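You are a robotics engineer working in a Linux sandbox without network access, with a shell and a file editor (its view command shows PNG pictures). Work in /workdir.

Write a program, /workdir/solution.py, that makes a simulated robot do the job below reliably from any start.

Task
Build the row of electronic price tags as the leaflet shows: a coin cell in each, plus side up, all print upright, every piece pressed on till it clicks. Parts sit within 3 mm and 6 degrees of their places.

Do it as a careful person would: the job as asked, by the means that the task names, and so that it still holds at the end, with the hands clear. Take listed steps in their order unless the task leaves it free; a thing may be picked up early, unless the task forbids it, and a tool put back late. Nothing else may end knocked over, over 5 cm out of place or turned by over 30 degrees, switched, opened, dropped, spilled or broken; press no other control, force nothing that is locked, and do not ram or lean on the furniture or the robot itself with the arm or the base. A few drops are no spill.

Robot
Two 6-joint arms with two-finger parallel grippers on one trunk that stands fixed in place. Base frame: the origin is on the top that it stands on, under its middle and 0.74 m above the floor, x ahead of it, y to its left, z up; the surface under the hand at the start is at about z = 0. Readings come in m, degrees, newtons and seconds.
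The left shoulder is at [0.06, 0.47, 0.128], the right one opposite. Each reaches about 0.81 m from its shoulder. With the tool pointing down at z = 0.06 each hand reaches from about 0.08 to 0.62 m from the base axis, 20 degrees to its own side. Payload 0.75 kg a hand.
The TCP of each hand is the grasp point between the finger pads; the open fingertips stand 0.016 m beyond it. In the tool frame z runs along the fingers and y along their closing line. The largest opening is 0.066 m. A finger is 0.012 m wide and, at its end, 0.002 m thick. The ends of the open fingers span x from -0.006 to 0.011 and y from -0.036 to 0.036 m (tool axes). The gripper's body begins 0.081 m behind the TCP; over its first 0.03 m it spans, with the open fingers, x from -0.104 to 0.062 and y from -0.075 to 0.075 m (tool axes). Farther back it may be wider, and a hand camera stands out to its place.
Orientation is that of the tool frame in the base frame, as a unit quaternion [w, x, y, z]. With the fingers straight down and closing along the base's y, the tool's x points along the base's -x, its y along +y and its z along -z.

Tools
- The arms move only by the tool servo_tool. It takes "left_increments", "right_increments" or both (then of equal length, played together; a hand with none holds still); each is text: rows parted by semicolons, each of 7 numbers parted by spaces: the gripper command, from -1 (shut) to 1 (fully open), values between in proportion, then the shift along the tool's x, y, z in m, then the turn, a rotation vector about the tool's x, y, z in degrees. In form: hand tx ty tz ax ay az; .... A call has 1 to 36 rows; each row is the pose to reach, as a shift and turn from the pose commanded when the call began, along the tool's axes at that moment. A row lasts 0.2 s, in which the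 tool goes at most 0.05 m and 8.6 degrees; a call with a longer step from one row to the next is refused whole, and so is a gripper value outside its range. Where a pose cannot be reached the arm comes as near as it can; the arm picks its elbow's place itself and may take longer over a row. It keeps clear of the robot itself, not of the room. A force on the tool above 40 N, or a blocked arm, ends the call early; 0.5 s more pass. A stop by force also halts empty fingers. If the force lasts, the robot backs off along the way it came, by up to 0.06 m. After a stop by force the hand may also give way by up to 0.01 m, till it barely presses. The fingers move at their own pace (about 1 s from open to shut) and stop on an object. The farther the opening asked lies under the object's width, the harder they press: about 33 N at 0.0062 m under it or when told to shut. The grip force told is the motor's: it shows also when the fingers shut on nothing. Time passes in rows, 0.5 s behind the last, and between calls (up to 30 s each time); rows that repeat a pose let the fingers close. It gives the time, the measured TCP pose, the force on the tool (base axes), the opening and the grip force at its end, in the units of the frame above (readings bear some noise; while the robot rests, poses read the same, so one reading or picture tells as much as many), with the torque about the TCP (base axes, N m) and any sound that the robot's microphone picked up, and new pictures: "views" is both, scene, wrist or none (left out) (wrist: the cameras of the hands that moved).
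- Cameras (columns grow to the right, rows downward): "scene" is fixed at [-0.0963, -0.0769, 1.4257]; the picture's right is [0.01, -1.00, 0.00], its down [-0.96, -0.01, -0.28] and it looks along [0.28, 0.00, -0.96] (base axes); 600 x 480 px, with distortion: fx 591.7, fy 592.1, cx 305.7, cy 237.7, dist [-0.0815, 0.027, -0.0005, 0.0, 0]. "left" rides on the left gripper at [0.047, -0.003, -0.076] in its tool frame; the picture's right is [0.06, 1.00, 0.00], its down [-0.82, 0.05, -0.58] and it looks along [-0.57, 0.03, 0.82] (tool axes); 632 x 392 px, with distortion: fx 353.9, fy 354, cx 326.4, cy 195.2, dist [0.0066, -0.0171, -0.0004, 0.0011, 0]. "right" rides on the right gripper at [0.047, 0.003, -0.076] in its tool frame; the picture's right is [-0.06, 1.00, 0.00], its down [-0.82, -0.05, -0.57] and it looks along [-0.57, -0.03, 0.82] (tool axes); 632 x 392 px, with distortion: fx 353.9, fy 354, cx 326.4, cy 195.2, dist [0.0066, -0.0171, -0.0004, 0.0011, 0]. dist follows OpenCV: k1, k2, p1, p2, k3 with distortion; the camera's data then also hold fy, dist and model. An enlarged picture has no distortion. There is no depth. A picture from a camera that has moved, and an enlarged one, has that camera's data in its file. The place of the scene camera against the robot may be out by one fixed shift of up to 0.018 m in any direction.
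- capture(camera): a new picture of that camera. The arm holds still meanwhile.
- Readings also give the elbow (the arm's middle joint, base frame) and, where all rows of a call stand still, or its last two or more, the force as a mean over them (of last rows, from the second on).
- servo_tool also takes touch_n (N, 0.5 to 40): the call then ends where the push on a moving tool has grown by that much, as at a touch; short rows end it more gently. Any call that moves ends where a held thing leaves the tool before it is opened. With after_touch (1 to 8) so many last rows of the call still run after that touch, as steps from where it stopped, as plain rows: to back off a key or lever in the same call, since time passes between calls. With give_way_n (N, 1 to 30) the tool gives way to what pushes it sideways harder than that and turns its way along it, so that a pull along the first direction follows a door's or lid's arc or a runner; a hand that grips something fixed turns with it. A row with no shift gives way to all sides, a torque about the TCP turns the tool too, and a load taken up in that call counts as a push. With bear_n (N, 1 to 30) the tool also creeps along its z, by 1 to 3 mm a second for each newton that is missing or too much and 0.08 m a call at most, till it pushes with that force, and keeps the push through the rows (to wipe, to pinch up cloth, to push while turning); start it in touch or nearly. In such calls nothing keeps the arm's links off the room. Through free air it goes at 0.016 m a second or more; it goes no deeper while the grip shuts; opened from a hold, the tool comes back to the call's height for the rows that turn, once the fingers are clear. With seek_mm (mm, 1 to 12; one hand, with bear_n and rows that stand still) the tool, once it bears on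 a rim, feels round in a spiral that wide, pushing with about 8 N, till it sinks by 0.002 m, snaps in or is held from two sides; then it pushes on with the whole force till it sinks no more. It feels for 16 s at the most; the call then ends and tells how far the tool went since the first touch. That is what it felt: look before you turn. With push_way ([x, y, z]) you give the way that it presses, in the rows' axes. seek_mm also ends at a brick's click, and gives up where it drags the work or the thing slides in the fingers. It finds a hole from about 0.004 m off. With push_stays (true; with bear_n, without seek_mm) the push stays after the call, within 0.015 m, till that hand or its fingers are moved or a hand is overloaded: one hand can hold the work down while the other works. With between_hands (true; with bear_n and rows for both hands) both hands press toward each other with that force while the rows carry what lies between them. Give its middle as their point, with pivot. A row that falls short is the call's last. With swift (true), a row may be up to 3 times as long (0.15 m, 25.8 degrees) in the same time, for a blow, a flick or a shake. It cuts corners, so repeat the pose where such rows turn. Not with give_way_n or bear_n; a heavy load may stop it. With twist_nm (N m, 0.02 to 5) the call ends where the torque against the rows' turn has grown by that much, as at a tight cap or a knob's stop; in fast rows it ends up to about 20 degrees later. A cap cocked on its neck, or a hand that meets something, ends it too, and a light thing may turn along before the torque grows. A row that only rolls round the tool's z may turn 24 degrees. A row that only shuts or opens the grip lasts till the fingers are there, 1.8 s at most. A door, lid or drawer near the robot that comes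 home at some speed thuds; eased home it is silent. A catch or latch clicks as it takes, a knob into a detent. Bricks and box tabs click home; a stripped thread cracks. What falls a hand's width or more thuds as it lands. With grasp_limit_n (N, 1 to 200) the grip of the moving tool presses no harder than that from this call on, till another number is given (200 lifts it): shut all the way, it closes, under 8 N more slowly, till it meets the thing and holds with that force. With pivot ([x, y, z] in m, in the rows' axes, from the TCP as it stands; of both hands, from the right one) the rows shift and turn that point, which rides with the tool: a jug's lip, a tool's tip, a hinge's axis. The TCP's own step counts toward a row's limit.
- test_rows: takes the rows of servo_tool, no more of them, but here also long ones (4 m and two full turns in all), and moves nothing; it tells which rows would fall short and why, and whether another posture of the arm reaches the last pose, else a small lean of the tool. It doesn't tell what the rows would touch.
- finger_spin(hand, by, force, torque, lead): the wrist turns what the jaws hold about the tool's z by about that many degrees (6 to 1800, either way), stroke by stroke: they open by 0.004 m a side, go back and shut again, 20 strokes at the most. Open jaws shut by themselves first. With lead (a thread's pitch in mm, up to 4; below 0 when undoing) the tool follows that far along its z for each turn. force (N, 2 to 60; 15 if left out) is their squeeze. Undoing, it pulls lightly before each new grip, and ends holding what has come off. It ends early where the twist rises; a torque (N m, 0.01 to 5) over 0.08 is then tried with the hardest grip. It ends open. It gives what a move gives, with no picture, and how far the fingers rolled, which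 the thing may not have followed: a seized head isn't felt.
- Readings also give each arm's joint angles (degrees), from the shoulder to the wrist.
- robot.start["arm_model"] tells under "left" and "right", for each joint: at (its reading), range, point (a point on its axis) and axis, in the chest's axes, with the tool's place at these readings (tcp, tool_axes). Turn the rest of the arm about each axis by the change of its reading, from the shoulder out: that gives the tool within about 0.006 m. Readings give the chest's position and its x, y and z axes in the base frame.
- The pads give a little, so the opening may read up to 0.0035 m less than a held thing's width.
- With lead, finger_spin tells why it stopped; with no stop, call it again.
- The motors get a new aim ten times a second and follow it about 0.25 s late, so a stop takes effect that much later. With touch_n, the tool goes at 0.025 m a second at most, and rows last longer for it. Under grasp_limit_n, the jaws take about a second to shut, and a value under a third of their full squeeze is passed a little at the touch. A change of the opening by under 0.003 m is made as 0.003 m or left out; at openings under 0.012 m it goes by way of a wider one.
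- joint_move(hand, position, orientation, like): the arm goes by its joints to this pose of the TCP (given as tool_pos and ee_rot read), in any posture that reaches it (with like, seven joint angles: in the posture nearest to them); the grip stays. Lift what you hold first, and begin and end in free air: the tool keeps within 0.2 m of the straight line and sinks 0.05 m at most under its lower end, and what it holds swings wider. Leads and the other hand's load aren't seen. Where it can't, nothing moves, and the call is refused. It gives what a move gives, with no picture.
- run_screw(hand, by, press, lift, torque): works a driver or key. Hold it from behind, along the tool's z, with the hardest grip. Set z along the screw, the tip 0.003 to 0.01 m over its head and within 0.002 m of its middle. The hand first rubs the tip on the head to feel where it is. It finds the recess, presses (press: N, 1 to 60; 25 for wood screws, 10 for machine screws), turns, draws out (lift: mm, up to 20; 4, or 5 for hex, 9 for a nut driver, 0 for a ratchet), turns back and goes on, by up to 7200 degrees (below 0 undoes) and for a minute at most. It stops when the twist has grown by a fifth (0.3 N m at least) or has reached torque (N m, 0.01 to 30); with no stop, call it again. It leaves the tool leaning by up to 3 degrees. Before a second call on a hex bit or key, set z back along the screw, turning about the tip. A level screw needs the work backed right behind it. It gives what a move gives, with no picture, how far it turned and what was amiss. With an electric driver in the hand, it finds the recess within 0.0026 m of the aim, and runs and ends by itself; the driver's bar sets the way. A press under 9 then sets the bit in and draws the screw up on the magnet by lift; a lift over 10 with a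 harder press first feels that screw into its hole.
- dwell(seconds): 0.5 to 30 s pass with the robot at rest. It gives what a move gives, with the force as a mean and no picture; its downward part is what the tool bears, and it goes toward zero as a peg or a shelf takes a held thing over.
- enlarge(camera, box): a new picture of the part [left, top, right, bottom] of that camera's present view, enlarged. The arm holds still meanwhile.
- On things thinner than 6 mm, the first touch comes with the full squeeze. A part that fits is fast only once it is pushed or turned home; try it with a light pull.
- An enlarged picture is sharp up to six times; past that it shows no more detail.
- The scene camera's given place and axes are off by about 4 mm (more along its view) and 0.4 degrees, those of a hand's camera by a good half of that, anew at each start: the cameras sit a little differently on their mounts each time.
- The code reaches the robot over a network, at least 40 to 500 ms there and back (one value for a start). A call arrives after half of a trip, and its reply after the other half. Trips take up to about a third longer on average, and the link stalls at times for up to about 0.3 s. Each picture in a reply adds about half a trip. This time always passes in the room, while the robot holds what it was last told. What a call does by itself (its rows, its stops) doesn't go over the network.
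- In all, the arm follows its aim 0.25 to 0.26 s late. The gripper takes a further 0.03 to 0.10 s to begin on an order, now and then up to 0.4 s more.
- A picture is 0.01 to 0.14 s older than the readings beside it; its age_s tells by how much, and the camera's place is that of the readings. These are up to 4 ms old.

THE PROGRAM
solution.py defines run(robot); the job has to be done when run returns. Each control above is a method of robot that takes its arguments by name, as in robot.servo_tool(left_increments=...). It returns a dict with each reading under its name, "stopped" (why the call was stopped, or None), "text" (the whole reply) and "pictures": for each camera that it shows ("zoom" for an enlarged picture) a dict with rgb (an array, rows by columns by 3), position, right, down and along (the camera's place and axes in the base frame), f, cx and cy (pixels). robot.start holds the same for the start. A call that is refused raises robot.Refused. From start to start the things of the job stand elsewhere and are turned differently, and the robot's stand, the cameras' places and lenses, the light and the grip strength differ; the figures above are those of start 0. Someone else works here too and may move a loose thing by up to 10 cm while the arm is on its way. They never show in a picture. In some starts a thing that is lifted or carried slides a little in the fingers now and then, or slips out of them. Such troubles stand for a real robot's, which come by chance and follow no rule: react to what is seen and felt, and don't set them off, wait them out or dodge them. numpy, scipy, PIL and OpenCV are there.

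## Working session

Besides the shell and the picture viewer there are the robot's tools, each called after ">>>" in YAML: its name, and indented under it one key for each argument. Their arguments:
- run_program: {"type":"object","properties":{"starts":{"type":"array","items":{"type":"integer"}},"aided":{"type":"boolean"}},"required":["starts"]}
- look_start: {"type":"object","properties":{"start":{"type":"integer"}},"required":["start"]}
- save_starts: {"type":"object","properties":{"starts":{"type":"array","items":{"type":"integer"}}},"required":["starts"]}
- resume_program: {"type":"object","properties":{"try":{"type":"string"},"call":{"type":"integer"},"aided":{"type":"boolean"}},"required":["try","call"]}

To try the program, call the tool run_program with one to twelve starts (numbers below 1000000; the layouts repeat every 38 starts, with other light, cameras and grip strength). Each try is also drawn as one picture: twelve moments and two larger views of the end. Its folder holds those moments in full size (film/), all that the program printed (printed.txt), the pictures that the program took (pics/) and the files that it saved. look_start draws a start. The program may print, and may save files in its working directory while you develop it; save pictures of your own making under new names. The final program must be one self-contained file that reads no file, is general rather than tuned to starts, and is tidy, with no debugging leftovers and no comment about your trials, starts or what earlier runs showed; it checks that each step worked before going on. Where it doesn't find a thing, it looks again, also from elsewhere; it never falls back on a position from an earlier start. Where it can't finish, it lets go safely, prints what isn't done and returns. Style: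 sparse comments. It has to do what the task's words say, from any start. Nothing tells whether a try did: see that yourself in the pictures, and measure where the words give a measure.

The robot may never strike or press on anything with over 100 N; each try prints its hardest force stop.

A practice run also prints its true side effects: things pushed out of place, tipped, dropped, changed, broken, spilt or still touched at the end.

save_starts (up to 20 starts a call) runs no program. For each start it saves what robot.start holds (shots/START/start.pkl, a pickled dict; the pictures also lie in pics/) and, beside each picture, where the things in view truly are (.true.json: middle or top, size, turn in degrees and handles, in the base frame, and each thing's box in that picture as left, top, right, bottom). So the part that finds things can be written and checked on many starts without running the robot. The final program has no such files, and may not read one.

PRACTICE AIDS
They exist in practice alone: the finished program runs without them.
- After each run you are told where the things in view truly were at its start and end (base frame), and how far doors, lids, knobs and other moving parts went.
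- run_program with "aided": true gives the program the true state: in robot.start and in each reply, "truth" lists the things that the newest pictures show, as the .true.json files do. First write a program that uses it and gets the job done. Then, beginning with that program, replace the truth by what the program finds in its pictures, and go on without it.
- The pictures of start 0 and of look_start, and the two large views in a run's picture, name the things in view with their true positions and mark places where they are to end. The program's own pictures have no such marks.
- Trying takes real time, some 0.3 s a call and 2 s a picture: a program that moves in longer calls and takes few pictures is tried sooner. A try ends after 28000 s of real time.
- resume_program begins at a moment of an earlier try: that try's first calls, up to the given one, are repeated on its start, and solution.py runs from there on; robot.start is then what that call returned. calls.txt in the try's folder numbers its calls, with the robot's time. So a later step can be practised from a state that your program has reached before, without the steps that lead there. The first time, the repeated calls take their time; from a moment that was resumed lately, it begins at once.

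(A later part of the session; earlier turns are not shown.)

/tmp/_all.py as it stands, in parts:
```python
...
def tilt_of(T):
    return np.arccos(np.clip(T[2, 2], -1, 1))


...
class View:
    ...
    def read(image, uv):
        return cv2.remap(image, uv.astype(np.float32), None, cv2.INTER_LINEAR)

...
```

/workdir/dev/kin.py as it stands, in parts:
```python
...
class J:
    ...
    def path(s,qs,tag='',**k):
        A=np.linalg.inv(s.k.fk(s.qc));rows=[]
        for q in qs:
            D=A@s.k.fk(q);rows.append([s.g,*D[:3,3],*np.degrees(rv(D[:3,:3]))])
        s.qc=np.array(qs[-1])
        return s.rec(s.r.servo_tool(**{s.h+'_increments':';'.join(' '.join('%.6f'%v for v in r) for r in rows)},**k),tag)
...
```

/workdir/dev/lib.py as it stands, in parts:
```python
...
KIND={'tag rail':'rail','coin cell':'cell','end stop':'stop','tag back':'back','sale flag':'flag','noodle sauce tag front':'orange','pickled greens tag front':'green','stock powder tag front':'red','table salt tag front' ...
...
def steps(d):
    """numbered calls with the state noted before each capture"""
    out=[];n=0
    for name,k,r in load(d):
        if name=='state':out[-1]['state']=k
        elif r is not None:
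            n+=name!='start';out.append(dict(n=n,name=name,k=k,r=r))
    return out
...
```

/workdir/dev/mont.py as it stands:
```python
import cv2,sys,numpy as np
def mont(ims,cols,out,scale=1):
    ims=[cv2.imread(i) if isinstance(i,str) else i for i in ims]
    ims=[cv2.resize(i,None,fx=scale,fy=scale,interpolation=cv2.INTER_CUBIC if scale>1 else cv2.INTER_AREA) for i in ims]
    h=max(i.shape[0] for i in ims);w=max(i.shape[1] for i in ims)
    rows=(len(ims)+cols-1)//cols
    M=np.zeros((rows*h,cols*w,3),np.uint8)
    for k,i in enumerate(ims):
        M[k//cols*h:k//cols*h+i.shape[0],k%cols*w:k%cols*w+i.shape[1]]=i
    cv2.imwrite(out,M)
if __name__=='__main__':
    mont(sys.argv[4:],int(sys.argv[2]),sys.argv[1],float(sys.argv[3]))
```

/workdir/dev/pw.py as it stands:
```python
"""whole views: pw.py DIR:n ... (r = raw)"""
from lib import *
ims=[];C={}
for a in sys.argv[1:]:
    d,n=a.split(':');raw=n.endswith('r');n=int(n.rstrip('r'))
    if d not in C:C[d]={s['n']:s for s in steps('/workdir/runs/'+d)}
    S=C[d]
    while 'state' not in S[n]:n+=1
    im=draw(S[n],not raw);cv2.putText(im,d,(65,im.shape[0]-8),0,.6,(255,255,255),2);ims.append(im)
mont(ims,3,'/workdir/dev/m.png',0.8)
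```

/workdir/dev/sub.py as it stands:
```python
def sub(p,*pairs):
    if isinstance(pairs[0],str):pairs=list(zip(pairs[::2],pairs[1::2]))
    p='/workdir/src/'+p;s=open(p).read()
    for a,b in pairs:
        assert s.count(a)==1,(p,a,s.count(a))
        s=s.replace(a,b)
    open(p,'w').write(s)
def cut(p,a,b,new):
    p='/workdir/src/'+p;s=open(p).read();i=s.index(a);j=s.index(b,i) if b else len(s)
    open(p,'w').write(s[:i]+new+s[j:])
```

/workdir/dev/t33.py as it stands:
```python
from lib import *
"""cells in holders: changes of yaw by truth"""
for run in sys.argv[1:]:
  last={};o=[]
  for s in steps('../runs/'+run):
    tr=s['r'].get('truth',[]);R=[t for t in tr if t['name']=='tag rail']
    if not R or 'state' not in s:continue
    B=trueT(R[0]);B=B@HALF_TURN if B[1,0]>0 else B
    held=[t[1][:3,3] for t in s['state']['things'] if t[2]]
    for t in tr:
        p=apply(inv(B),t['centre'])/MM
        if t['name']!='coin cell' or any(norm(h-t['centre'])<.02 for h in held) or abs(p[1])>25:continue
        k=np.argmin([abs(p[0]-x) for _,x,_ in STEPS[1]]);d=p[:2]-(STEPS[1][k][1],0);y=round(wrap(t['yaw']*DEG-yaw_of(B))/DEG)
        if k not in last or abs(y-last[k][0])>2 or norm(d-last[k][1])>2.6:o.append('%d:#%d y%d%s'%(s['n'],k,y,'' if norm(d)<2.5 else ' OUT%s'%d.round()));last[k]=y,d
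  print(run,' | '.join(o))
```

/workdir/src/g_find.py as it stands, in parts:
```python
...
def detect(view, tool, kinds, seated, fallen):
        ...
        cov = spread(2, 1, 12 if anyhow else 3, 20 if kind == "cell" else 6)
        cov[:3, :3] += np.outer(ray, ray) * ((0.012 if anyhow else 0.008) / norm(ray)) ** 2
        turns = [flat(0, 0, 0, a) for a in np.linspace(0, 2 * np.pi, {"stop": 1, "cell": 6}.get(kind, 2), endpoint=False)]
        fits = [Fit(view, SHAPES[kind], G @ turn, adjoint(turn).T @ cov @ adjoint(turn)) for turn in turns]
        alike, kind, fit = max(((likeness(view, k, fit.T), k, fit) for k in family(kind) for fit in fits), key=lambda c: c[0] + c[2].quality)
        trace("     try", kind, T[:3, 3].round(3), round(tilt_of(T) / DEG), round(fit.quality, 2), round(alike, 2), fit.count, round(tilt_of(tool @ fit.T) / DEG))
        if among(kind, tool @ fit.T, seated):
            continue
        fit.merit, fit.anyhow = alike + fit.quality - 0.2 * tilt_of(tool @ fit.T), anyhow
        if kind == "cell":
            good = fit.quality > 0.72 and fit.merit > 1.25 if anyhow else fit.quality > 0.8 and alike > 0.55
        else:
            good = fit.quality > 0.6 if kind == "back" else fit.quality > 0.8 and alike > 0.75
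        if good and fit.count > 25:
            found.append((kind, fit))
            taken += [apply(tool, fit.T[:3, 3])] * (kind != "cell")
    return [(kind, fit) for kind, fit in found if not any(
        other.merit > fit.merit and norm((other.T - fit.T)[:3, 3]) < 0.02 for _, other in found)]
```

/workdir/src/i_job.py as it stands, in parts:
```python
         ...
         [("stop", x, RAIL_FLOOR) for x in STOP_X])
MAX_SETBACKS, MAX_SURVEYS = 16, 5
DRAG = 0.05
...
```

```bash
cd /workdir/dev; cat > _e.py <<'E'
from sub import *
sub('g_find.py','''        if kind == "cell":
            good = fit.quality > 0.72 and fit.merit > 1.25 if anyhow else fit.quality > 0.8 and alike > 0.55
        else:
            good = fit.quality > 0.6 if kind == "back" else fit.quality > 0.8 and alike > 0.75
        if good and fit.count > 25:
''','''        good = {"cell": fit.quality > 0.72 and fit.merit > 1.25, "back": fit.quality > 0.6}.get(kind, fit.quality > 0.8 and alike > 0.75)
        if good and fit.count > 25:
''','fit.merit, fit.anyhow = alike + fit.quality - 0.2 * tilt_of(tool @ fit.T), anyhow','fit.merit, fit.anyhow = alike + fit.quality - 0.2 * tilt_of(tool @ fit.T) * (kind == "cell"), anyhow')
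sub('i_job.py','MAX_SETBACKS, MAX_SURVEYS = 16, 5','MAX_SETBACKS, MAX_SURVEYS = 24, 5')
E
python3 _e.py; cd ..; dev/build.sh dev/log.py dev/rec.py; head -40 dev/mock.py
```

```text
1941 solution.py
"""Kinematic stand-in for smoke tests: python3 mock.py START [slip prob] [move prob]"""
import sys,os,pickle,json,glob,time,numpy as np
os.makedirs('/tmp/mock',exist_ok=True);os.chdir('/tmp/mock')
exec(compile(open('/workdir/solution.py').read(),'/workdir/solution.py','exec'))
KN={'tag rail':'rail','coin cell':'cell','end stop':'stop','tag back':'back','sale flag':'flag','noodle sauce tag front':'orange','pickled greens tag front':'green','stock powder tag front':'red','table salt tag front':'black','cell stand':'stand'}
class Mock:
    class Refused(Exception):pass
    def __init__(s,n,slip,move):
        s.rng=np.random.default_rng(n);s.slip,s.move=slip,move;st=pickle.load(open(f'/workdir/shots/{n%38}/start.pkl','rb'));tr={}
        for f in glob.glob(f'/workdir/shots/{n%38}/pics/*.true.json'):
            for t in json.load(open(f))['things']:tr[t['name'],tuple(t['centre'])]=t
        tT=lambda t:flat(*t['centre'][:2],t['foot_top_z'][0],t['yaw']*DEG)
        s.o=[dict(name=t['name'],k=KN[t['name']],T=tT(t),on=None,fix=False) for t in tr.values() if t['name'] in KN and t['name']!='cell stand']
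        c=[o['T'] for o in s.o if o['k']=='cell'];T=c[0].copy();T[:3,3]=np.mean([x[:3,3] for x in c],0)*(1,1,0);s.o.append(dict(name='cell stand',k='stand',T=T,on=None,fix=True))
        s.rail=[o for o in s.o if o['k']=='rail'][0];s.bg=[(Shape([box(-220,220,-50,50,0,3,'mat')]),raised(s.rail['T'],-.003))]
        x=max(o['T'][0,3] for o in s.o)+.09;s.bg.append((Shape([box(0,5,-440,440,0,265,'paper')]),pose((x,0,0),ry(.4))))
        s.t=0;s.a={};s.pic=st['pictures']
        for h in('left','right'):
            k=Linkage(st,h);T=pose(st[h+'_tool_pos'],Rotation.from_quat(np.roll(st[h+'_ee_rot'],-1)).as_matrix());p=st['pictures'][h]
            s.a[h]=dict(k=k,cmd=T,q=k.inverse(T),e=s.rng.normal(size=6)*Arm.OFFSET*.8,gap=.066,held=None,m=inv(T)@pose(p['position'],Rotation.from_matrix(np.c_[p['right'],p['down'],p['along']]).as_matrix()),dm=twist(s.rng.normal(size=6)*np.repeat([.001,.003],3)))
        s.start={**st,**s.reply(),'pictures':st['pictures'],'truth':s.truth()}
    def truth(s):return [dict(name=o['name'],centre=list(s.W(o)[:3,3]),foot_top_z=[s.W(o)[2,3]],yaw=yaw_of(s.W(o))/DEG,tilt=0) for o in s.o]
    def tool(s,a):return a['k'].forward(a['q']+a['e'])
    def W(s,o):return o['T'] if o['on'] is None else s.tool(o['on'])@o['T']
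    def reply(s,stopped=None,text=''):
        r=dict(time_s=s.t,stopped=stopped,text=text,pictures={})
        for h,a in s.a.items():
            T=a['k'].forward(a['q']);r.update({h+'_tool_pos':list(T[:3,3]),h+'_ee_rot':list(np.roll(Rotation.from_matrix(T[:3,:3]).as_quat(),1)),h+'_finger_gap':a['gap'],h+'_joint angles':[0]*7,h+'_force':[0,0,0],h+'_mean force':[0,0,0]})
        return r
    def seat(s,o):
        R=s.rail['T'];k=o['k'];B=[b['T'] for b in s.o if b['k']=='back' and b['fix']]
        S=[b@flat(RING_X*MM,0,CELL_SEAT*MM) for b in B] if k=='cell' else [b@flat(0,0,FRONT_SEAT*MM) for b in B] if k in FRONTS else [R@flat(x*MM,0,.004,y) for x in dict(back=TAG_X,stop=STOP_X,flag=[0]).get(k,[]) for y in(0,np.pi)]
        for T in S:
            d=offset(T,s.W(o))
            if abs(d[:2]).max()<.0011 and (abs(d[5])<.1 or k=='cell'):return T
    def support(s,o):
        T=s.seat(o)
        if T is not None:return T[2,3]+.001*(not o['fix'] and o['k']!='cell')
        if o['fix']:return o['T'][2,3]
        P=apply(s.W(o),np.r_[SHAPES[o['k']].corners*.6,np.zeros((1,3))]);z=0
```

>>> run_program:
  starts: [32,33,35,36,37,25,27,29,30,23]
  aided: true

```text
start 32: the program ran to its end; ended at 1011 s after 571 calls; force stops 0; side effects: none; picture: runs/030_start32/film.png
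truly, at the start (base frame, m): tag rail middle [0.322, 0.085, 0.007], turned -91.0 degrees; coin cell middle [0.208, 0.07, 0.016], turned -91.0 degrees; coin cell middle [0.207, 0.02, 0.016], turned -91.0 degrees; coin cell middle [0.206, -0.03, 0.016], turned -91.0 degrees; coin cell middle [0.205, -0.08, 0.016], turned -91.0 degrees; end stop middle [0.407, 0.135, 0.01], turned 58.0 degrees; tag back middle [0.101, 0.047, 0.006], turned -62.0 degrees; noodle sauce tag front middle [0.432, -0.198, 0.005], turned 57.0 degrees; tag back middle [0.414, 0.414, 0.006], turned 75.0 degrees; pickled greens tag front middle [0.116, -0.306, 0.005], turned -45.0 degrees; sale flag middle [0.446, -0.071, 0.008], turned 120.0 degrees; tag back middle [0.318, 0.474, 0.006], turned 107.0 degrees; stock powder tag front middle [0.314, -0.299, 0.005], turned -71.0 degrees; tag back middle [0.398, 0.298, 0.006], turned -92.0 degrees; table salt tag front middle [0.327, -0.404, 0.005], turned -51.0 degrees; end stop middle [0.128, -0.089, 0.008], turned 6.0 degrees
truly, at the end (base frame, m): tag rail middle [0.317, 0.077, 0.007], turned -90.0 degrees; end stop middle [0.318, 0.262, 0.015], turned 89.0 degrees; tag back middle [0.316, -0.058, 0.013], turned -90.0 degrees; noodle sauce tag front middle [0.318, 0.212, 0.021], turned -90.0 degrees; tag back middle [0.317, 0.134, 0.013], turned -90.0 degrees; pickled greens tag front middle [0.317, 0.134, 0.021], turned -90.0 degrees; sale flag middle [0.317, 0.077, 0.015], turned -89.0 degrees; tag back middle [0.317, 0.02, 0.013], turned -90.0 degrees; stock powder tag front middle [0.317, 0.02, 0.021], turned -90.0 degrees; tag back middle [0.318, 0.212, 0.013], turned -90.0 degrees; table salt tag front middle [0.316, -0.058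, 0.021], turned -91.0 degrees; end stop middle [0.316, -0.108, 0.015], turned 89.0 degrees; price tag leaflet middle [0.58, 0.285, 0.133], turned -95.0 degrees; price tag chart middle [0.603, -0.261, 0.133], turned -86.0 degrees

start 33: the program ran to its end; ended at 1191 s after 631 calls; force stops 0; side effects: none; picture: runs/030_start33/film.png
truly, at the start (base frame, m): tag rail middle [0.384, -0.046, 0.007], turned -91.0 degrees; coin cell middle [0.259, -0.001, 0.016], turned -80.0 degrees; coin cell middle [0.267, -0.05, 0.016], turned -80.0 degrees; coin cell middle [0.276, -0.099, 0.016], turned -80.0 degrees; coin cell middle [0.285, -0.148, 0.016], turned -80.0 degrees; end stop middle [0.231, 0.259, 0.008], turned 8.0 degrees; tag back middle [0.113, 0.281, 0.006], turned -128.0 degrees; noodle sauce tag front middle [0.469, -0.056, 0.006], turned 161.0 degrees; tag back middle [0.166, 0.055, 0.006], turned -54.0 degrees; pickled greens tag front middle [0.173, -0.177, 0.005], turned -91.0 degrees; sale flag middle [0.435, -0.37, 0.008], turned -151.0 degrees; tag back middle [0.42, 0.373, 0.006], turned -152.0 degrees; stock powder tag front middle [0.317, -0.445, 0.005], turned -54.0 degrees; tag back middle [0.456, 0.04, 0.007], turned 63.0 degrees; table salt tag front middle [0.279, -0.551, 0.005], turned 13.0 degrees; end stop middle [0.495, -0.171, 0.008], turned 87.0 degrees
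truly, at the end (base frame, m): tag rail middle [0.383, -0.047, 0.007], turned -91.0 degrees; end stop middle [0.387, 0.138, 0.015], turned -93.0 degrees; tag back middle [0.379, -0.182, 0.013], turned -92.0 degrees; noodle sauce tag front middle [0.386, 0.088, 0.021], turned -91.0 degrees; tag back middle [0.381, -0.104, 0.013], turned -91.0 degrees; pickled greens tag front middle [0.384, 0.01, 0.021], turned -91.0 degrees; sale flag middle [0.383, -0.047, 0.015], turned -92.0 degrees; tag back middle [0.386, 0.088, 0.013], turned -92.0 degrees; stock powder tag front middle [0.381, -0.104, 0.021], turned -91.0 degrees; tag back middle [0.384, 0.01, 0.013], turned -91.0 degrees; table salt tag front middle [0.379, -0.182, 0.021], turned -91.0 degrees; end stop middle [0.378, -0.232, 0.015], turned -92.0 degrees; price tag chart middle [0.651, -0.292, 0.133], turned -89.0 degrees

start 35: the program ran to its end; ended at 1021 s after 592 calls; force stops 0; side effects: none; picture: runs/030_start35/film.png
truly, at the start (base frame, m): tag rail middle [0.39, -0.05, 0.007], turned -90.0 degrees; coin cell middle [0.27, 0.025, 0.016], turned -90.0 degrees; coin cell middle [0.27, -0.025, 0.016], turned -90.0 degrees; coin cell middle [0.27, -0.075, 0.016], turned -90.0 degrees; end stop middle [0.176, -0.011, 0.008], turned -178.0 degrees; tag back middle [0.343, 0.273, 0.006], turned -167.0 degrees; noodle sauce tag front middle [0.329, -0.137, 0.007], turned 102.0 degrees; tag back middle [0.22, 0.391, 0.006], turned 140.0 degrees; pickled greens tag front middle [0.157, -0.162, 0.005], turned 178.0 degrees; sale flag middle [0.355, -0.314, 0.008], turned 50.0 degrees; tag back middle [0.227, 0.126, 0.006], turned 61.0 degrees; stock powder tag front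 middle [0.263, -0.538, 0.005], turned -19.0 degrees; tag back middle [0.478, 0.223, 0.006], turned 117.0 degrees; table salt tag front middle [0.23, -0.316, 0.005], turned -138.0 degrees; end stop middle [0.391, -0.466, 0.008], turned 169.0 degrees; price tag chart middle [0.647, -0.252, 0.133], turned -89.0 degrees
truly, at the end (base frame, m): tag rail middle [0.388, -0.054, 0.007], turned -90.0 degrees; end stop middle [0.387, -0.239, 0.015], turned 90.0 degrees; tag back middle [0.389, 0.003, 0.013], turned -91.0 degrees; noodle sauce tag front middle [0.389, 0.081, 0.021], turned -90.0 degrees; tag back middle [0.388, -0.189, 0.013], turned -90.0 degrees; pickled greens tag front middle [0.389, 0.003, 0.021], turned -90.0 degrees; sale flag middle [0.388, -0.054, 0.015], turned -90.0 degrees; tag back middle [0.389, 0.081, 0.013], turned -90.0 degrees; stock powder tag front middle [0.388, -0.111, 0.021], turned -90.0 degrees; tag back middle [0.388, -0.111, 0.013], turned -90.0 degrees; table salt tag front middle [0.388, -0.189, 0.021], turned -90.0 degrees; end stop middle [0.39, 0.131, 0.015], turned 90.0 degrees; header card middle [0.355, 0.795, 0.046], turned 0.0 degrees

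start 36: the program ran to its end; ended at 1082 s after 543 calls; force stops 0; side effects: none; picture: runs/030_start36/film.png
truly, at the start (base frame, m): tag rail middle [0.34, 0.0, 0.007], turned -90.0 degrees; coin cell middle [0.217, 0.126, 0.016], turned -90.0 degrees; coin cell middle [0.217, 0.076, 0.016], turned -90.0 degrees; coin cell middle [0.217, 0.026, 0.016], turned -90.0 degrees; coin cell middle [0.218, -0.024, 0.016], turned -90.0 degrees; end stop middle [0.282, 0.031, 0.01], turned 96.0 degrees; tag back middle [0.207, 0.327, 0.006], turned -80.0 degrees; noodle sauce tag front middle [0.214, -0.185, 0.005], turned -27.0 degrees; tag back middle [0.067, 0.204, 0.006], turned -24.0 degrees; pickled greens tag front middle [0.339, -0.287, 0.005], turned 142.0 degrees; sale flag middle [0.422, -0.032, 0.008], turned -156.0 degrees; tag back middle [0.424, 0.429, 0.006], turned 138.0 degrees; stock powder tag front middle [0.338, -0.478, 0.005], turned 167.0 degrees; tag back middle [0.3, 0.296, 0.006], turned -54.0 degrees; table salt tag front middle [0.097, -0.259, 0.005], turned 68.0 degrees; end stop middle [0.291, -0.152, 0.011], turned -161.0 degrees
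truly, at the end (base frame, m): tag rail middle [0.336, 0.002, 0.007], turned -90.0 degrees; end stop middle [0.336, 0.187, 0.015], turned -90.0 degrees; tag back middle [0.335, -0.133, 0.013], turned -90.0 degrees; noodle sauce tag front middle [0.336, 0.137, 0.021], turned -90.0 degrees; tag back middle [0.336, 0.059, 0.013], turned -90.0 degrees; pickled greens tag front middle [0.336, 0.059, 0.021], turned -90.0 degrees; sale flag middle [0.336, 0.002, 0.015], turned -91.0 degrees; tag back middle [0.336, -0.055, 0.013], turned -91.0 degrees; stock powder tag front middle [0.336, -0.055, 0.021], turned -91.0 degrees; tag back middle [0.336, 0.137, 0.013], turned -90.0 degrees; table salt tag front middle [0.335, -0.133, 0.021], turned -91.0 degrees; end stop middle [0.335, -0.183, 0.015], turned 89.0 degrees; price tag leaflet middle [0.602, 0.263, 0.133], turned -90.0 degrees; price tag chart middle [0.598, -0.247, 0.133], turned -89.0 degrees; header card middle [0.305, 0.845, 0.046], turned 0.0 degrees

start 37: the program ran to its end; ended at 1041 s after 539 calls; force stops 0; side effects: none; picture: runs/030_start37/film.png
truly, at the start (base frame, m): tag rail middle [0.39, 0.0, 0.007], turned -90.0 degrees; coin cell middle [0.272, 0.099, 0.016], turned -116.0 degrees; coin cell middle [0.25, 0.054, 0.016], turned -116.0 degrees; coin cell middle [0.229, 0.009, 0.016], turned -116.0 degrees; end stop middle [0.28, -0.198, 0.008], turned 90.0 degrees; tag back middle [0.411, 0.251, 0.007], turned -78.0 degrees; noodle sauce tag front middle [0.264, -0.429, 0.005], turned 69.0 degrees; tag back middle [0.351, 0.515, 0.006], turned 55.0 degrees; pickled greens tag front middle [0.359, -0.316, 0.005], turned -174.0 degrees; sale flag middle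 [0.455, -0.066, 0.01], turned 108.0 degrees; tag back middle [0.22, 0.274, 0.006], turned -64.0 degrees; stock powder tag front middle [0.179, -0.291, 0.005], turned 32.0 degrees; tag back middle [0.365, 0.359, 0.006], turned -131.0 degrees; table salt tag front middle [0.121, -0.115, 0.005], turned 48.0 degrees; end stop middle [0.486, -0.215, 0.008], turned -90.0 degrees; rubber mat middle [0.39, 0.0, 0.002], turned -90.0 degrees
truly, at the end (base frame, m): tag rail middle [0.387, 0.006, 0.007], turned -90.0 degrees; end stop middle [0.386, -0.179, 0.015], turned -91.0 degrees; tag back middle [0.387, 0.141, 0.013], turned -90.0 degrees; noodle sauce tag front middle [0.387, 0.141, 0.021], turned -90.0 degrees; tag back middle [0.386, -0.129, 0.013], turned -90.0 degrees; pickled greens tag front middle [0.387, 0.063, 0.021], turned -90.0 degrees; sale flag middle [0.387, 0.006, 0.015], turned -90.0 degrees; tag back middle [0.387, 0.063, 0.013], turned -90.0 degrees; stock powder tag front middle [0.387, -0.051, 0.021], turned -90.0 degrees; tag back middle [0.387, -0.051, 0.013], turned -91.0 degrees; table salt tag front middle [0.386, -0.129, 0.021], turned -90.0 degrees; end stop middle [0.387, 0.191, 0.015], turned 91.0 degrees; header card middle [0.355, 0.845, 0.046], turned 0.0 degrees

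start 25: the program ran to its end; ended at 1192 s after 700 calls; force stops 0; side effects: none; picture: runs/030_start25/film.png
truly, at the start (base frame, m): tag rail middle [0.361, 0.134, 0.007], turned -96.0 degrees; coin cell middle [0.249, 0.071, 0.016], turned -98.0 degrees; coin cell middle [0.242, 0.022, 0.016], turned -98.0 degrees; end stop middle [0.475, -0.028, 0.008], turned 121.0 degrees; tag back middle [0.279, 0.416, 0.006], turned -153.0 degrees; noodle sauce tag front middle [0.269, -0.362, 0.005], turned 109.0 degrees; tag back middle [0.252, 0.34, 0.006], turned -171.0 degrees; pickled greens tag front middle [0.085, -0.193, 0.005], turned 6.0 degrees; sale flag middle [0.48, -0.125, 0.008], turned 158.0 degrees; tag back middle [0.47, 0.305, 0.006], turned -52.0 degrees; stock powder tag front middle [0.409, -0.342, 0.005], turned 1.0 degrees; tag back middle [0.227, 0.223, 0.006], turned -40.0 degrees; table salt tag front middle [0.41, -0.197, 0.008], turned -114.0 degrees; end stop middle [0.456, -0.293, 0.008], turned -95.0 degrees; rubber mat middle [0.379, -0.016, 0.002], turned -91.0 degrees; cell stand middle [0.238, -0.003, 0.007], turned -98.0 degrees
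truly, at the end (base frame, m): tag rail middle [0.369, 0.14, 0.007], turned -93.0 degrees; end stop middle [0.379, 0.325, 0.015], turned -92.0 degrees; tag back middle [0.372, 0.197, 0.013], turned -93.0 degrees; noodle sauce tag front middle [0.376, 0.275, 0.021], turned -94.0 degrees; tag back middle [0.362, 0.005, 0.013], turned -93.0 degrees; pickled greens tag front middle [0.372, 0.197, 0.021], turned -93.0 degrees; sale flag middle [0.369, 0.14, 0.015], turned -93.0 degrees; tag back middle [0.366, 0.083, 0.013], turned -93.0 degrees; stock powder tag front middle [0.366, 0.083, 0.021], turned -93.0 degrees; tag back middle [0.376, 0.275, 0.013], turned -93.0 degrees; table salt tag front middle [0.362, 0.005, 0.021], turned -93.0 degrees; end stop middle [0.36, -0.045, 0.015], turned 86.0 degrees; header card middle [0.355, 0.845, 0.046], turned 0.0 degrees; price tag chart middle [0.647, -0.257, 0.133], turned -94.0 degrees

start 27: the program ran to its end; ended at 1006 s after 571 calls; force stops 0; side effects: none; picture: runs/030_start27/film.png
truly, at the start (base frame, m): tag rail middle [0.415, -0.026, 0.007], turned -102.0 degrees; coin cell middle [0.27, 0.025, 0.016], turned -90.0 degrees; coin cell middle [0.27, -0.025, 0.016], turned -90.0 degrees; coin cell middle [0.27, -0.075, 0.016], turned -90.0 degrees; coin cell middle [0.27, -0.125, 0.016], turned -90.0 degrees; end stop middle [0.464, 0.251, 0.008], turned 86.0 degrees; tag back middle [0.246, 0.142, 0.006], turned 37.0 degrees; noodle sauce tag front middle [0.332, -0.357, 0.005], turned -4.0 degrees; tag back middle [0.189, 0.035, 0.006], turned 26.0 degrees; pickled greens tag front middle [0.238, -0.395, 0.005], turned 32.0 degrees; sale flag middle [0.407, -0.443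, 0.008], turned -59.0 degrees; tag back middle [0.235, 0.365, 0.006], turned -38.0 degrees; stock powder tag front middle [0.215, -0.208, 0.005], turned 119.0 degrees; tag back middle [0.29, 0.255, 0.006], turned 173.0 degrees; table salt tag front middle [0.473, -0.367, 0.005], turned -142.0 degrees; end stop middle [0.328, -0.167, 0.01], turned -107.0 degrees
truly, at the end (base frame, m): tag rail middle [0.414, -0.026, 0.007], turned -102.0 degrees; end stop middle [0.453, 0.155, 0.015], turned -101.0 degrees; tag back middle [0.442, 0.106, 0.013], turned -102.0 degrees; noodle sauce tag front middle [0.442, 0.106, 0.021], turned -102.0 degrees; tag back middle [0.403, -0.082, 0.013], turned -102.0 degrees; pickled greens tag front middle [0.426, 0.029, 0.021], turned -102.0 degrees; sale flag middle [0.414, -0.026, 0.015], turned -103.0 degrees; tag back middle [0.386, -0.158, 0.013], turned -102.0 degrees; stock powder tag front middle [0.403, -0.082, 0.021], turned -102.0 degrees; tag back middle [0.426, 0.029, 0.013], turned -102.0 degrees; table salt tag front middle [0.386, -0.158, 0.021], turned -102.0 degrees; end stop middle [0.376, -0.207, 0.015], turned -101.0 degrees; price tag chart middle [0.64, -0.297, 0.133], turned -86.0 degrees

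start 29: the program ran to its end; ended at 1169 s after 598 calls; force stops 0; side effects: none; picture: runs/030_start29/film.png
truly, at the start (base frame, m): tag rail middle [0.39, -0.05, 0.007], turned -90.0 degrees; coin cell middle [0.285, 0.03, 0.016], turned -122.0 degrees; coin cell middle [0.258, -0.012, 0.016], turned -122.0 degrees; coin cell middle [0.232, -0.054, 0.016], turned -122.0 degrees; coin cell middle [0.206, -0.097, 0.016], turned -122.0 degrees; end stop middle [0.189, 0.147, 0.008], turned 136.0 degrees; tag back middle [0.084, 0.133, 0.006], turned -65.0 degrees; noodle sauce tag front middle [0.38, -0.338, 0.005], turned 146.0 degrees; tag back middle [0.348, 0.376, 0.006], turned -119.0 degrees; pickled greens tag front middle [0.479, -0.07, 0.005], turned 82.0 degrees; sale flag middle [0.357, -0.451, 0.008], turned 49.0 degrees; tag back middle [0.309, 0.235, 0.006], turned -105.0 degrees; stock powder tag front middle [0.472, -0.433, 0.005], turned 64.0 degrees; tag back middle [0.467, 0.261, 0.006], turned 113.0 degrees; table salt tag front middle [0.291, -0.232, 0.005], turned 85.0 degrees; end stop middle [0.214, -0.261, 0.008], turned -46.0 degrees
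truly, at the end (base frame, m): tag rail middle [0.388, -0.053, 0.007], turned -90.0 degrees; end stop middle [0.388, 0.132, 0.015], turned -90.0 degrees; tag back middle [0.388, 0.004, 0.013], turned -90.0 degrees; noodle sauce tag front middle [0.388, 0.082, 0.021], turned -90.0 degrees; tag back middle [0.388, -0.11, 0.013], turned -89.0 degrees; pickled greens tag front middle [0.388, 0.004, 0.021], turned -90.0 degrees; sale flag middle [0.388, -0.053, 0.015], turned -90.0 degrees; tag back middle [0.388, 0.082, 0.013], turned -90.0 degrees; stock powder tag front middle [0.388, -0.11, 0.021], turned -90.0 degrees; tag back middle [0.388, -0.188, 0.013], turned -90.0 degrees; table salt tag front middle [0.388, -0.188, 0.021], turned -90.0 degrees; end stop middle [0.388, -0.238, 0.015], turned 90.0 degrees; price tag chart middle [0.64, -0.27, 0.133], turned -84.0 degrees

start 30: the program ran to its end; ended at 1122 s after 656 calls; force stops 0; side effects: none; picture: runs/030_start30/film.png
truly, at the start (base frame, m): tag rail middle [0.39, -0.05, 0.007], turned -90.0 degrees; coin cell middle [0.251, 0.015, 0.016], turned -85.0 degrees; coin cell middle [0.255, -0.035, 0.016], turned -85.0 degrees; coin cell middle [0.259, -0.085, 0.016], turned -85.0 degrees; coin cell middle [0.263, -0.135, 0.016], turned -85.0 degrees; end stop middle [0.172, 0.074, 0.008], turned -141.0 degrees; tag back middle [0.275, 0.343, 0.006], turned 112.0 degrees; noodle sauce tag front middle [0.165, -0.209, 0.005], turned 130.0 degrees; tag back middle [0.393, 0.404, 0.006], turned -150.0 degrees; pickled greens tag front middle [0.361, -0.457, 0.005], turned -93.0 degrees; sale flag middle [0.454, -0.371, 0.008], turned 110.0 degrees; tag back middle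 [0.486, 0.309, 0.006], turned 22.0 degrees; stock powder tag front middle [0.361, -0.315, 0.005], turned -175.0 degrees; tag back middle [0.491, 0.16, 0.006], turned 167.0 degrees; table salt tag front middle [0.237, -0.49, 0.005], turned -12.0 degrees; end stop middle [0.312, 0.014, 0.008], turned 174.0 degrees
truly, at the end (base frame, m): tag rail middle [0.384, -0.051, 0.007], turned -91.0 degrees; end stop middle [0.38, -0.236, 0.015], turned 89.0 degrees; tag back middle [0.385, 0.006, 0.013], turned -91.0 degrees; noodle sauce tag front middle [0.386, 0.084, 0.021], turned -91.0 degrees; tag back middle [0.386, 0.084, 0.013], turned -91.0 degrees; pickled greens tag front middle [0.385, 0.006, 0.021], turned -91.0 degrees; sale flag middle [0.384, -0.051, 0.015], turned -91.0 degrees; tag back middle [0.383, -0.108, 0.013], turned -91.0 degrees; stock powder tag front middle [0.383, -0.108, 0.021], turned -91.0 degrees; tag back middle [0.381, -0.186, 0.013], turned -91.0 degrees; table salt tag front middle [0.381, -0.186, 0.021], turned -91.0 degrees; end stop middle [0.387, 0.134, 0.015], turned 90.0 degrees; header card middle [0.355, 0.795, 0.046], turned 0.0 degrees

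start 23: the program ran to its end; ended at 1166 s after 600 calls; force stops 0; side effects: none; picture: runs/030_start23/film.png
truly, at the start (base frame, m): tag rail middle [0.39, -0.05, 0.007], turned -90.0 degrees; coin cell middle [0.264, -0.046, 0.016], turned -93.0 degrees; coin cell middle [0.262, -0.096, 0.016], turned -93.0 degrees; coin cell middle [0.259, -0.146, 0.016], turned -93.0 degrees; coin cell middle [0.257, -0.196, 0.016], turned -93.0 degrees; end stop middle [0.273, 0.07, 0.008], turned 54.0 degrees; tag back middle [0.486, 0.344, 0.006], turned -79.0 degrees; noodle sauce tag front middle [0.482, -0.182, 0.005], turned -136.0 degrees; tag back middle [0.126, -0.004, 0.006], turned -135.0 degrees; pickled greens tag front middle [0.141, -0.32, 0.005], turned -153.0 degrees; sale flag middle [0.264, -0.369, 0.008], turned -18.0 degrees; tag back middle [0.385, 0.233, 0.006], turned 17.0 degrees; stock powder tag front middle [0.356, -0.495, 0.005], turned 15.0 degrees; tag back middle [0.49, 0.064, 0.006], turned -112.0 degrees; table salt tag front middle [0.468, -0.47, 0.005], turned 163.0 degrees; end stop middle [0.324, -0.088, 0.01], turned -47.0 degrees
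truly, at the end (base frame, m): tag rail middle [0.387, -0.057, 0.007], turned -91.0 degrees; end stop middle [0.389, 0.128, 0.015], turned -89.0 degrees; tag back middle [0.389, 0.078, 0.013], turned -90.0 degrees; noodle sauce tag front middle [0.389, 0.078, 0.021], turned -91.0 degrees; tag back middle [0.386, -0.114, 0.013], turned -91.0 degrees; pickled greens tag front middle [0.388, 0.0, 0.021], turned -90.0 degrees; sale flag middle [0.387, -0.057, 0.015], turned -91.0 degrees; tag back middle [0.388, 0.0, 0.013], turned -91.0 degrees; stock powder tag front middle [0.386, -0.114, 0.021], turned -91.0 degrees; tag back middle [0.385, -0.192, 0.013], turned -91.0 degrees; table salt tag front middle [0.385, -0.192, 0.021], turned -91.0 degrees; end stop middle [0.385, -0.242, 0.015], turned 90.0 degrees; cell stand middle [0.261, -0.121, 0.007], turned -93.0 degrees; price tag chart middle [0.636, -0.274, 0.133], turned -90.0 degrees
```

```bash
cd /workdir/dev; python3 sm.py 30 | cut -c1-700; cat ../runs/030_*/printed.txt | head; python3 t33.py 030_start{32,33,35,36,37,25,27,29,30,23} 2>&1 | tail -30 | cut -c1-220
```

```text
030_start23 598 calls: 57:ba 3/1/1 86:ba 3/1/1 115:ba 3/1/3 R 176:ba 3/1/2 205:ce 3/1/0 (-1.0 1.0 0 y 0 t 0) 232:ce 3/1/0 (0.0 1.0 0 y -1 t 0) 259:ce 3/1/0 (0.0 1.0 0 y -2 t 0) R 320:ce 3/2/0 (-0.0 1.0 0 y 1 t 0) 395:re 4/9/1 420:bl 3/1/1 R 468:or 4/1/3 R 516:gr 4/1/3 544:fl 4/1/3 567:st 3/1/1 596:st 4/1/2
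030_start25 698 calls: 66:ba 4/1/3 95:ba 3/1/2 123:ba 3/1/1 147:ba 3/1/1 200:ce 7/3/0 (-0.3 1.3 0 y 0 t 0) 236:ce 6/1/0 (0.2 -0.6 0 y -1 t 0) 281:ce 5/3/0 (-1.1 0.3 0 y 0 t 0) 314:ce 5/1/0 (0.0 0.4 0 y -3 t 0) 344:bl 4/1/1 377:re 4/1/3 R 425:or 3/1/3 R 478:gr 5/1/3 R 
  484 M a part lies otherwise than it seemed R 541:fl 4/2/1 567:st 3/1/2 
  666 M a stop part didn't go home 696:st 3/1/2
030_start27 569 calls: 
  35 LOSE back [0.193 0.036 0.002] 
  40 M notthere 68:ba 3/1/3 99:ba 3/1/3 130:ba 3/1/4 R 186:ba 3/1/3 215:ce 3/1/0 (0.8 -0.3 0 y 0 t 0) 242:ce 3/1/0 (0.1 -0.6 0 y 0 t 0) 
  273 M the hand didn't get to its grasp 306:ce 5/1/0 (-0.3 0.4 0 y 2 t 0) R 363:ce 4/1/0 (-0.6 0.5 0 y 0 t 0) 388:re 3/1/3 413:bl 3/1/2 442:gr 4/1/3 R 490:or 4/1/3 518:fl 3/1/4 541:st 3/1/1 567:st 3/1/2
030_start29 596 calls: 58:ba 3/1/1 88:ba 3/1/3 R 141:ba 3/1/3 R 199:ba 6/1/2 237:ce 4/2/0 (-1.0 0.0 0 y -2 t 0) 270:ce 5/1/0 (0.0 0.0 0 y 0 t 0) 301:ce 4/1/0 (0.0 0.0 0 y 0 t 0) 388:ce 5/10/0 (-0.0 0.0 0 y -2 t 0) 417:re 4/1/4 442:bl 3/1/2 471:or 4/1/2 
  481 LOSE green [ 0.43 -0.065 0.002] 513:gr 4/1/3 544:fl 3/1/3 567:st 3/1/1 594:st 3/1/4
030_start30 654 calls: 59:ba 3/1/2 90:ba 4/1/1 R 144:ba 4/1/1 R 197:ba 4/1/2 226:ce 3/1/0 (0.0 0.0 0 y 0 t 0) 253:ce 3/1/0 (0.0 1.0 0 y 0 t 0) 283:ce 4/1/0 (1.0 0.0 0 y 0 t 0) R 365:ce 3/6/0 (-0.0 -1.0 0 y 2 t 0) 393:re 4/1/3 
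  409 !! row 5 (right hand): the held thing left the tool; the com 
  409 M the part slipped 
  412 LOSE green [0.389 0.005 0.043] 437:gr 3/1/2 511:bl 3/8/3 R 557:or 4/1/1 583:fl 3/1/2 621:st 5/2/2 652:st 5/1/2
030_start32 569 calls: 55:ba 3/1/2 84:ba 3/1/2 113:ba 3/1/3 
  119 LOSE back [0.098 0.044 0.001] 
  120 M notthere 149:ba 3/1/2 178:ce 3/1/0 (-0.0 1.4 0 y -1 t 0) 208:ce 4/1/0 (1.0 0.8 0 y 0 t 0) 295:ce 5/10/0 (0.0 -0.2 0 y 0 t 0) 326:ce 4/1/0 (0.0 -0.9 0 y -4 t 0) 358:re 5/1/1 386:bl 3/1/1 R 431:or 3/1/2 R 475:gr 3/1/1 504:fl 4/1/2 
  509 LOSE stop [ 0.124 -0.093 -0. ] 
  510 M notthere 533:st 3/1/3 567:st 5/1/4
030_start33 629 calls: 68:ba 5/1/2 100:ba 3/1/1 
  122 M the rail wasn't where it had been seen 
  157 located rail [ 0.381 -0.042 0. ] 0.67 187:ba 3/1/2 R 242:ba 4/1/4 280:ce 6/1/0 (0.0 -0.2 0 y 3 t 0) 307:ce 3/1/0 (1.0 0.2 0 y 2 t 0) 340:ce 5/1/0 (1.0 -0.2 0 y 0 t 0) R 412:ce 4/4/0 (1.0 -0.5 0 y 2 t 0) 436:re 3/1/2 462:bl 3/1/1 488:gr 3/1/3 R 537:or 4/1/3 562:fl 3/1/2 589:st 3/1/4 627:st 3/3/2
030_start35 590 calls: 59:ba 3/1/2 90:ba 3/1/4 R 152:ba 4/1/3 R 
  160 LOSE back [ 0.232 0.389 -0. ] 
  168 M notthere R 214:ba 3/1/3 252:ce 6/1/0 (0.0 0.0 0 y -1 t 0) 279:ce 3/1/0 (0.0 0.0 0 y -1 t 0) 315:ce 5/1/0 (0.0 0.0 0 y -1 t 0) R 388:ce 4/4/0 (-0.0 0.0 0 y 0 t 0) 411:bl 3/1/1 440:re 4/1/3 471:gr 4/1/3 495:or 3/1/1 519:fl 3/1/1 544:st 3/1/2 R 588:st 3/1/3
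030_start36 541 calls: 60:ba 3/1/3 90:ba 3/1/3 121:ba 3/1/2 R 
  137 !! row 7 (left hand): the held thing left the tool; the comm 
  137 M the part slipped 
  146 LOSE back [ 0.12 -0.034 0. ] 
  157 M notthere 183:ba 3/1/1 224:ce 7/1/0 (1.0 -1.0 0 y 0 t 0) 263:ce 6/1/0 (0.0 0.0 0 y 0 t 0) 300:ce 6/1/0 (0.0 0.0 0 y 1 t 0) 330:ce 4/1/0 (0.0 1.0 0 y 0 t 0) 353:re 3/1/2 378:gr 3/1/2 409:bl 3/2/2 R 456:or 3/1/2 483:fl 3/1/2 512:st 4/1/3 539:st 3/1/3
030_start37 537 calls: 62:ba 4/1/3 93:ba 4/1/1 125:ba 3/1/2 R 179:ba 4/1/1 214:ce 5/1/0 (0.0 0.0 0 y 0 t 0) 244:ce 4/1/0 (1.0 0.0 0 y 0 t 0) 275:ce 4/1/0 (0.0 -1.0 0 y 0 t 0) 302:ce 3/1/0 (0.0 0.0 0 y 0 t 0) 325:re 3/1/2 350:bl 3/1/2 375:gr 3/1/1 R 424:or 4/1/3 455:fl 5/1/1 479:st 3/1/2 R 535:st 4/2/3
030_start32 178:#0 y-1 | 208:#1 y0 | 295:#2 y0 | 326:#3 y-4 | 384:#0 y-4 | 391:#3 y0
030_start33 280:#2 y3 | 307:#3 y2 | 340:#1 y0 | 412:#0 y2 | 433:#3 y7 | 442:#2 y6 | 484:#3 y12 | 494:#1 y6 | 543:#0 y12 | 559:#2 y2 | 559:#3 y9 | 559:#1 y1 | 559:#0 y7 | 615:#3 y13 | 621:#3 y1 | 624:#2 y7 | 624:#0 y1
030_start35 252:#2 y-1 | 279:#3 y-1 | 315:#1 y-1 | 388:#0 y0 | 467:#0 y3 | 500:#0 y23 | 541:#2 y-4 | 541:#3 y5
030_start36 224:#3 y0 | 263:#2 y0 | 300:#1 y1 | 330:#0 y0
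030_start37 214:#2 y0 | 244:#3 y0 | 275:#0 y0 | 302:#1 y0 | 528:#1 y3
030_start25 200:#0 y0 | 236:#3 y-1 | 281:#1 y0 | 314:#2 y-3 | 342:#0 y-3 | 342:#1 y-8 | 342:#2 y9 | 349:#3 y17 | 373:#0 y0 | 373:#3 y21 | 382:#2 y5 | 431:#0 y-7 | 536:#0 y1 | 536:#3 y10 | 547:#0 y0 | 592:#3 y9 | 606:#0 y
030_start27 215:#3 y0 | 242:#2 y0 | 306:#0 y2 | 363:#1 y0 | 410:#2 y-8 | 410:#0 y-1 | 410:#1 y12 | 418:#3 y9 | 513:#2 y0 | 513:#0 y9
030_start29 237:#3 y-2 | 270:#2 y0 | 301:#1 y0 | 388:#0 y-2 | 447:#3 y5 | 465:#3 y8 | 465:#1 y-7 | 477:#0 y-9 | 540:#3 y19 | 540:#2 y11 | 540:#1 y-3 | 540:#0 y-2 | 589:#2 y8 | 589:#1 y-14 | 589:#0 y-7
030_start30 226:#2 y0 | 253:#3 y0 | 283:#1 y0 | 365:#0 y2 | 389:#3 y-10 | 389:#1 y-13 | 471:#2 y-4 | 471:#1 y-17 | 471:#0 y-3 | 477:#2 y-20 | 477:#0 y-10 | 486:#0 y6 | 489:#2 y-27 | 489:#0 y3 | 492:#1 y-20 | 495:#1 y-17 
030_start23 205:#2 y0 | 232:#3 y-1 | 259:#1 y-2 | 320:#0 y1 | 369:#3 y3 | 369:#1 y-6 | 369:#0 y-6 | 393:#3 y6 | 400:#2 y-13 | 418:#2 y-30 | 418:#0 y12 | 512:#0 y28 | 521:#1 y-1
```

```bash
cd /workdir/dev; cat ins2.sh; ./ins2.sh 030_start25 585 668 | cut -c1-170 | head -70
```

```text
#!/bin/bash
# ins2.sh DIR from to : compact insertion trace
awk -v a=$2 -v b=$3 '$1>=a && $1<=b' ../runs/$1/log.txt | awk '
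/PLAN|held|MISHAP/{print;next}
/hover/{next}
/  miss/{m=$0; sub(/.*miss /,"",m); n=$1; next}
/ down /{print n, m, "ch", $NF; next}
/ push /{f=$5; last=$0; if(f>=30){sub(/.*push /,"",last);print "      push",last}}
/SEATED/{print}' | sed -E 's/ +/ /g' | cut -c1-150
592 stop [ 2.9 -0.4 1. -0. -0.8 1.5] True True true 1.6 -2.0 2 yaw 0 tilt 5 ch 0.25
598 stop [-1.4 -0. -0.4 -0.1 -0.5 0. ] False True true -0.4 1.1 1 yaw -1 tilt 5 ch 0.7
 push 30 [2.27, -7.15, 34.36] 0 [ 2.5 -0.3 1.3 -0.3 2.6 3. ]
609 stop [-1. -0.3 -1. -0.1 -0.9 0.1] False True true 1.0 0.4 1 yaw 0 tilt 3 ch 0.53
 push 30 [-1.07, -6.42, 34.19] 0 [ 1.2 -0.5 0.9 -0. 2.3 2.7]
620 stop [-0.5 -2.4 1.6 -0.2 0.6 0.1] True True true 1.4 -3.5 3 yaw -1 tilt 2 ch 0.0
626 stop [-1.5 -0.1 -0.8 0.1 -0.7 -0.3] False True true 0.1 -0.7 1 yaw -1 tilt 4 ch 0.07
632 stop [ 3.2 -0.6 0.5 -0.2 -0.3 0.2] True True true 3.1 -0.3 2 yaw -1 tilt 4 ch 0.0
638 stop [ 3. -0.8 0.5 0.1 -0.7 -0.7] False True true 3.9 -2.5 2 yaw -2 tilt 5 ch 0.0
644 stop [-1.8 -0.2 -0.9 -0.1 -0.5 -0.1] False True true -0.1 1.3 1 yaw -1 tilt 5 ch 0.0
650 stop [ 2.1 -0.6 0.3 0.1 -0.5 -0.5] True True true 3.7 0.4 2 yaw -2 tilt 5 ch 0.0
656 stop [-1.8 0.2 -0.7 0.2 -0.5 -0.6] False True true -0.6 0.9 1 yaw -2 tilt 5 ch 0.0
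665 stop [ 2. -0.4 -0.3 0.1 -1.1 -1.2] False True true 4.2 -1.4 2 yaw -3 tilt 6 ch 0.0
 666 1132 p219 MISHAP a stop part didn't go home
```

```bash
cd /workdir/dev; awk '$1>=112 && $1<=123' ../runs/030_start33/log.txt | cut -c1-150 | tail -22;  awk '$1>=243 && $1<=274' ../runs/030_start27/log.txt | grep -E "pick|FELT|PLAN" | cut -c1-150; python3 pw.py 030_start33:116 030_start33:118 030_start33:120 030_start33:122 030_start25:600 030_start25:630
```

```text
 113  269 p40    see back 0.8 566 [-1.7  0.1  0.9  0.1  0.6 -0.6] 2
 113  269 p40    see rail 0.88 449 [ 0.7  0.5  1.4  1.2 -0.4 -0.1] 4
 113  269 p40 held [ 0.1  0.1 -0.1  0.2  0.3 -0.5]
 116  277 p41    see back 0.72 572 [-0.3  0.   0.1  0.1 -0.  -0. ] 0
 118  279 p42    see back 0.7 570 [ 0.4  0.1 -0.4  0.1 -0.4 -0.3] 2
 118  279 p42    see stop 1.0 42 [-0.8 -1.7 -0.3 -3.2 -6.1  2.3] 7
 120  281 p43    see back 0.72 569 [-0.1 -0.1  0.1  0.1  0.2  0.2] 1
 122  283 p44    see back 0.71 575 [ 0.1  0.1 -0.1  0.1 -0.1 -0.1] 0
 122  283 p44 MISHAP the rail wasn't where it had been seen
 246  493 p82 pick miss cell [-3.7  0.4 52.2] 1
 248  496 p83 pick miss cell [-0.8  1.8 16.7] 1
 251  500 p84 FELT left cell 0.6 [ 46.1  -3.4 -73.7]
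 254  504 p85 pick miss cell [-0.2 -0.5 -5.8] 0
 257  506 p86 pick miss cell [-0.4  0.2 -3.2] 0
 260  510 p87 pick miss cell [-0.3 -0.6 -3. ] 0
 263  512 p88 pick miss cell [-1.2  2.1 -3. ] 1
 266  515 p89 pick miss cell [ 0.1 -1.9  3.9] 0
 269  518 p90 pick miss cell [ 0.7 -3.   6.5] 1
 271  520 p91 pick miss cell [-0.6  0.9 -2.2] 0
 273  523 p91 PLAN cell [ 0.272 -0.076  0.013] -0.147 left -1.3
```

View /workdir/dev/m.png

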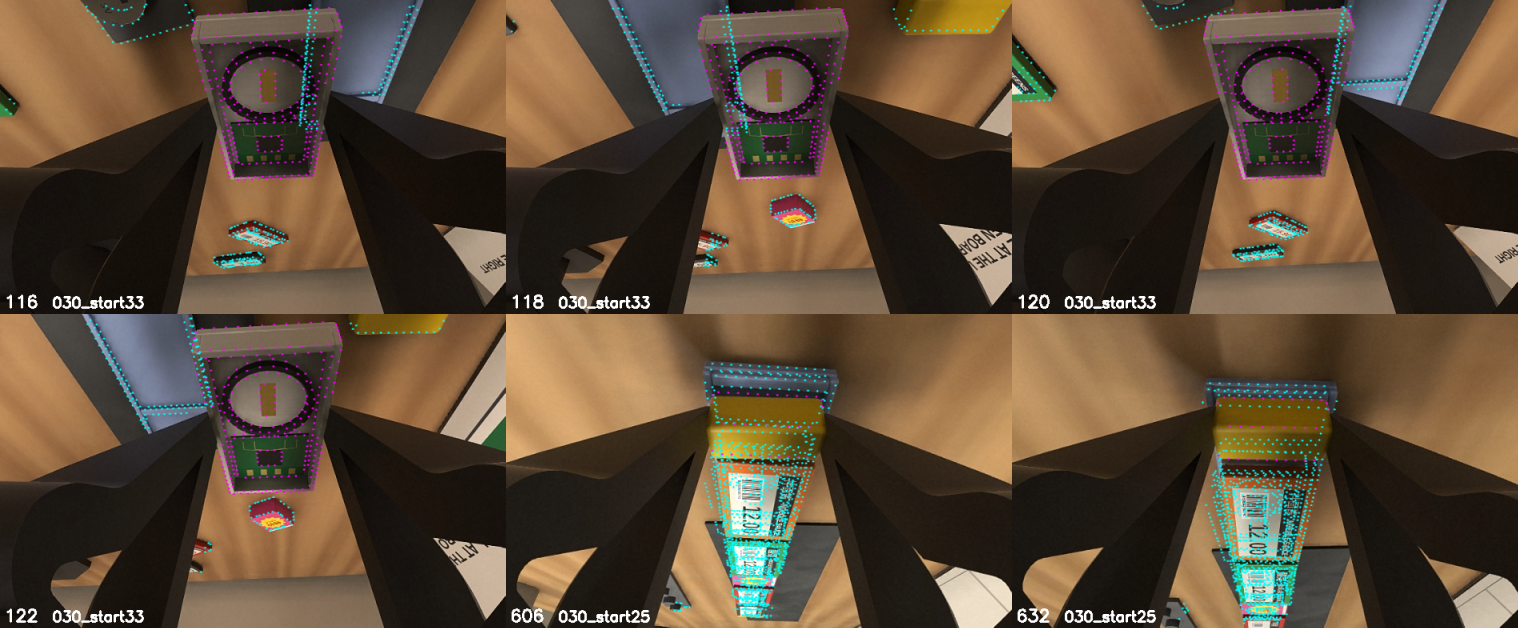

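```bash
cd /workdir/dev; cat > t48.py <<'E'
"""how dropped parts land"""
from lib import *
import re
for d in sorted(glob.glob('/workdir/runs/0[1-9]*')):
    if not os.path.exists(d+'/log.txt'):continue
    L=open(d+'/log.txt').read().splitlines();ev=[];kind=None;inj=-9
    for l in L:
        w=l.split()
        if len(w)<4:continue
        if w[3] in('PLAN','UNCOVER'):kind=w[4]
        if w[3]=='DROP':inj=int(w[0])
        if 'MISHAP the part slipped' in l:ev.append((int(w[0]),kind,int(w[0])-inj<3))
    if not ev:continue
    try:S=steps(d)
    except Exception as e:continue
    o=[]
    for n,kind,inj in ev:
        before={(round(t['centre'][0],2),round(t['centre'][1],2)) for s in S if n-60<s['n']<n for t in s['r'].get('truth',[]) if KIND.get(t['name'])==kind and t['tilt']>12 and t['centre'][2]<.025}
        ts=[t['tilt'] for s in S if n+1<s['n']<n+12 for t in s['r'].get('truth',[]) if KIND.get(t['name'])==kind and t['centre'][2]<.03 and (round(t['centre'][0],2),round(t['centre'][1],2)) not in before]
        o.append('%s%s:%s'%('' if inj else 'REAL-',kind,max(ts) if ts else '?'))
    print(os.path.basename(d),*o,flush=True)
E
python3 t48.py
```

```text
021_start24 REAL-cell:30
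022_start10 REAL-back:0
022_start7 REAL-cell:27
026_start19 REAL-cell:3
026_start22 REAL-cell:4
028_start23 REAL-cell:60
029_start25 back:5 back:0 cell:0 cell:180 cell:0 cell:23 cell:0
029_start26 cell:0 cell:0 cell:0 red:0 red:0 red:0 red:0
029_start27 back:15 back:0 REAL-cell:29 cell:180 stop:0
029_start28 cell:8 cell:0 flag:0 flag:0 flag:0 stop:0 stop:0
029_start29 back:27 back:0 back:0 back:6 back:6 back:4 back:5
029_start30 back:0 back:20 cell:23 cell:0 cell:90
030_start30 REAL-green:0
030_start36 REAL-back:0
```

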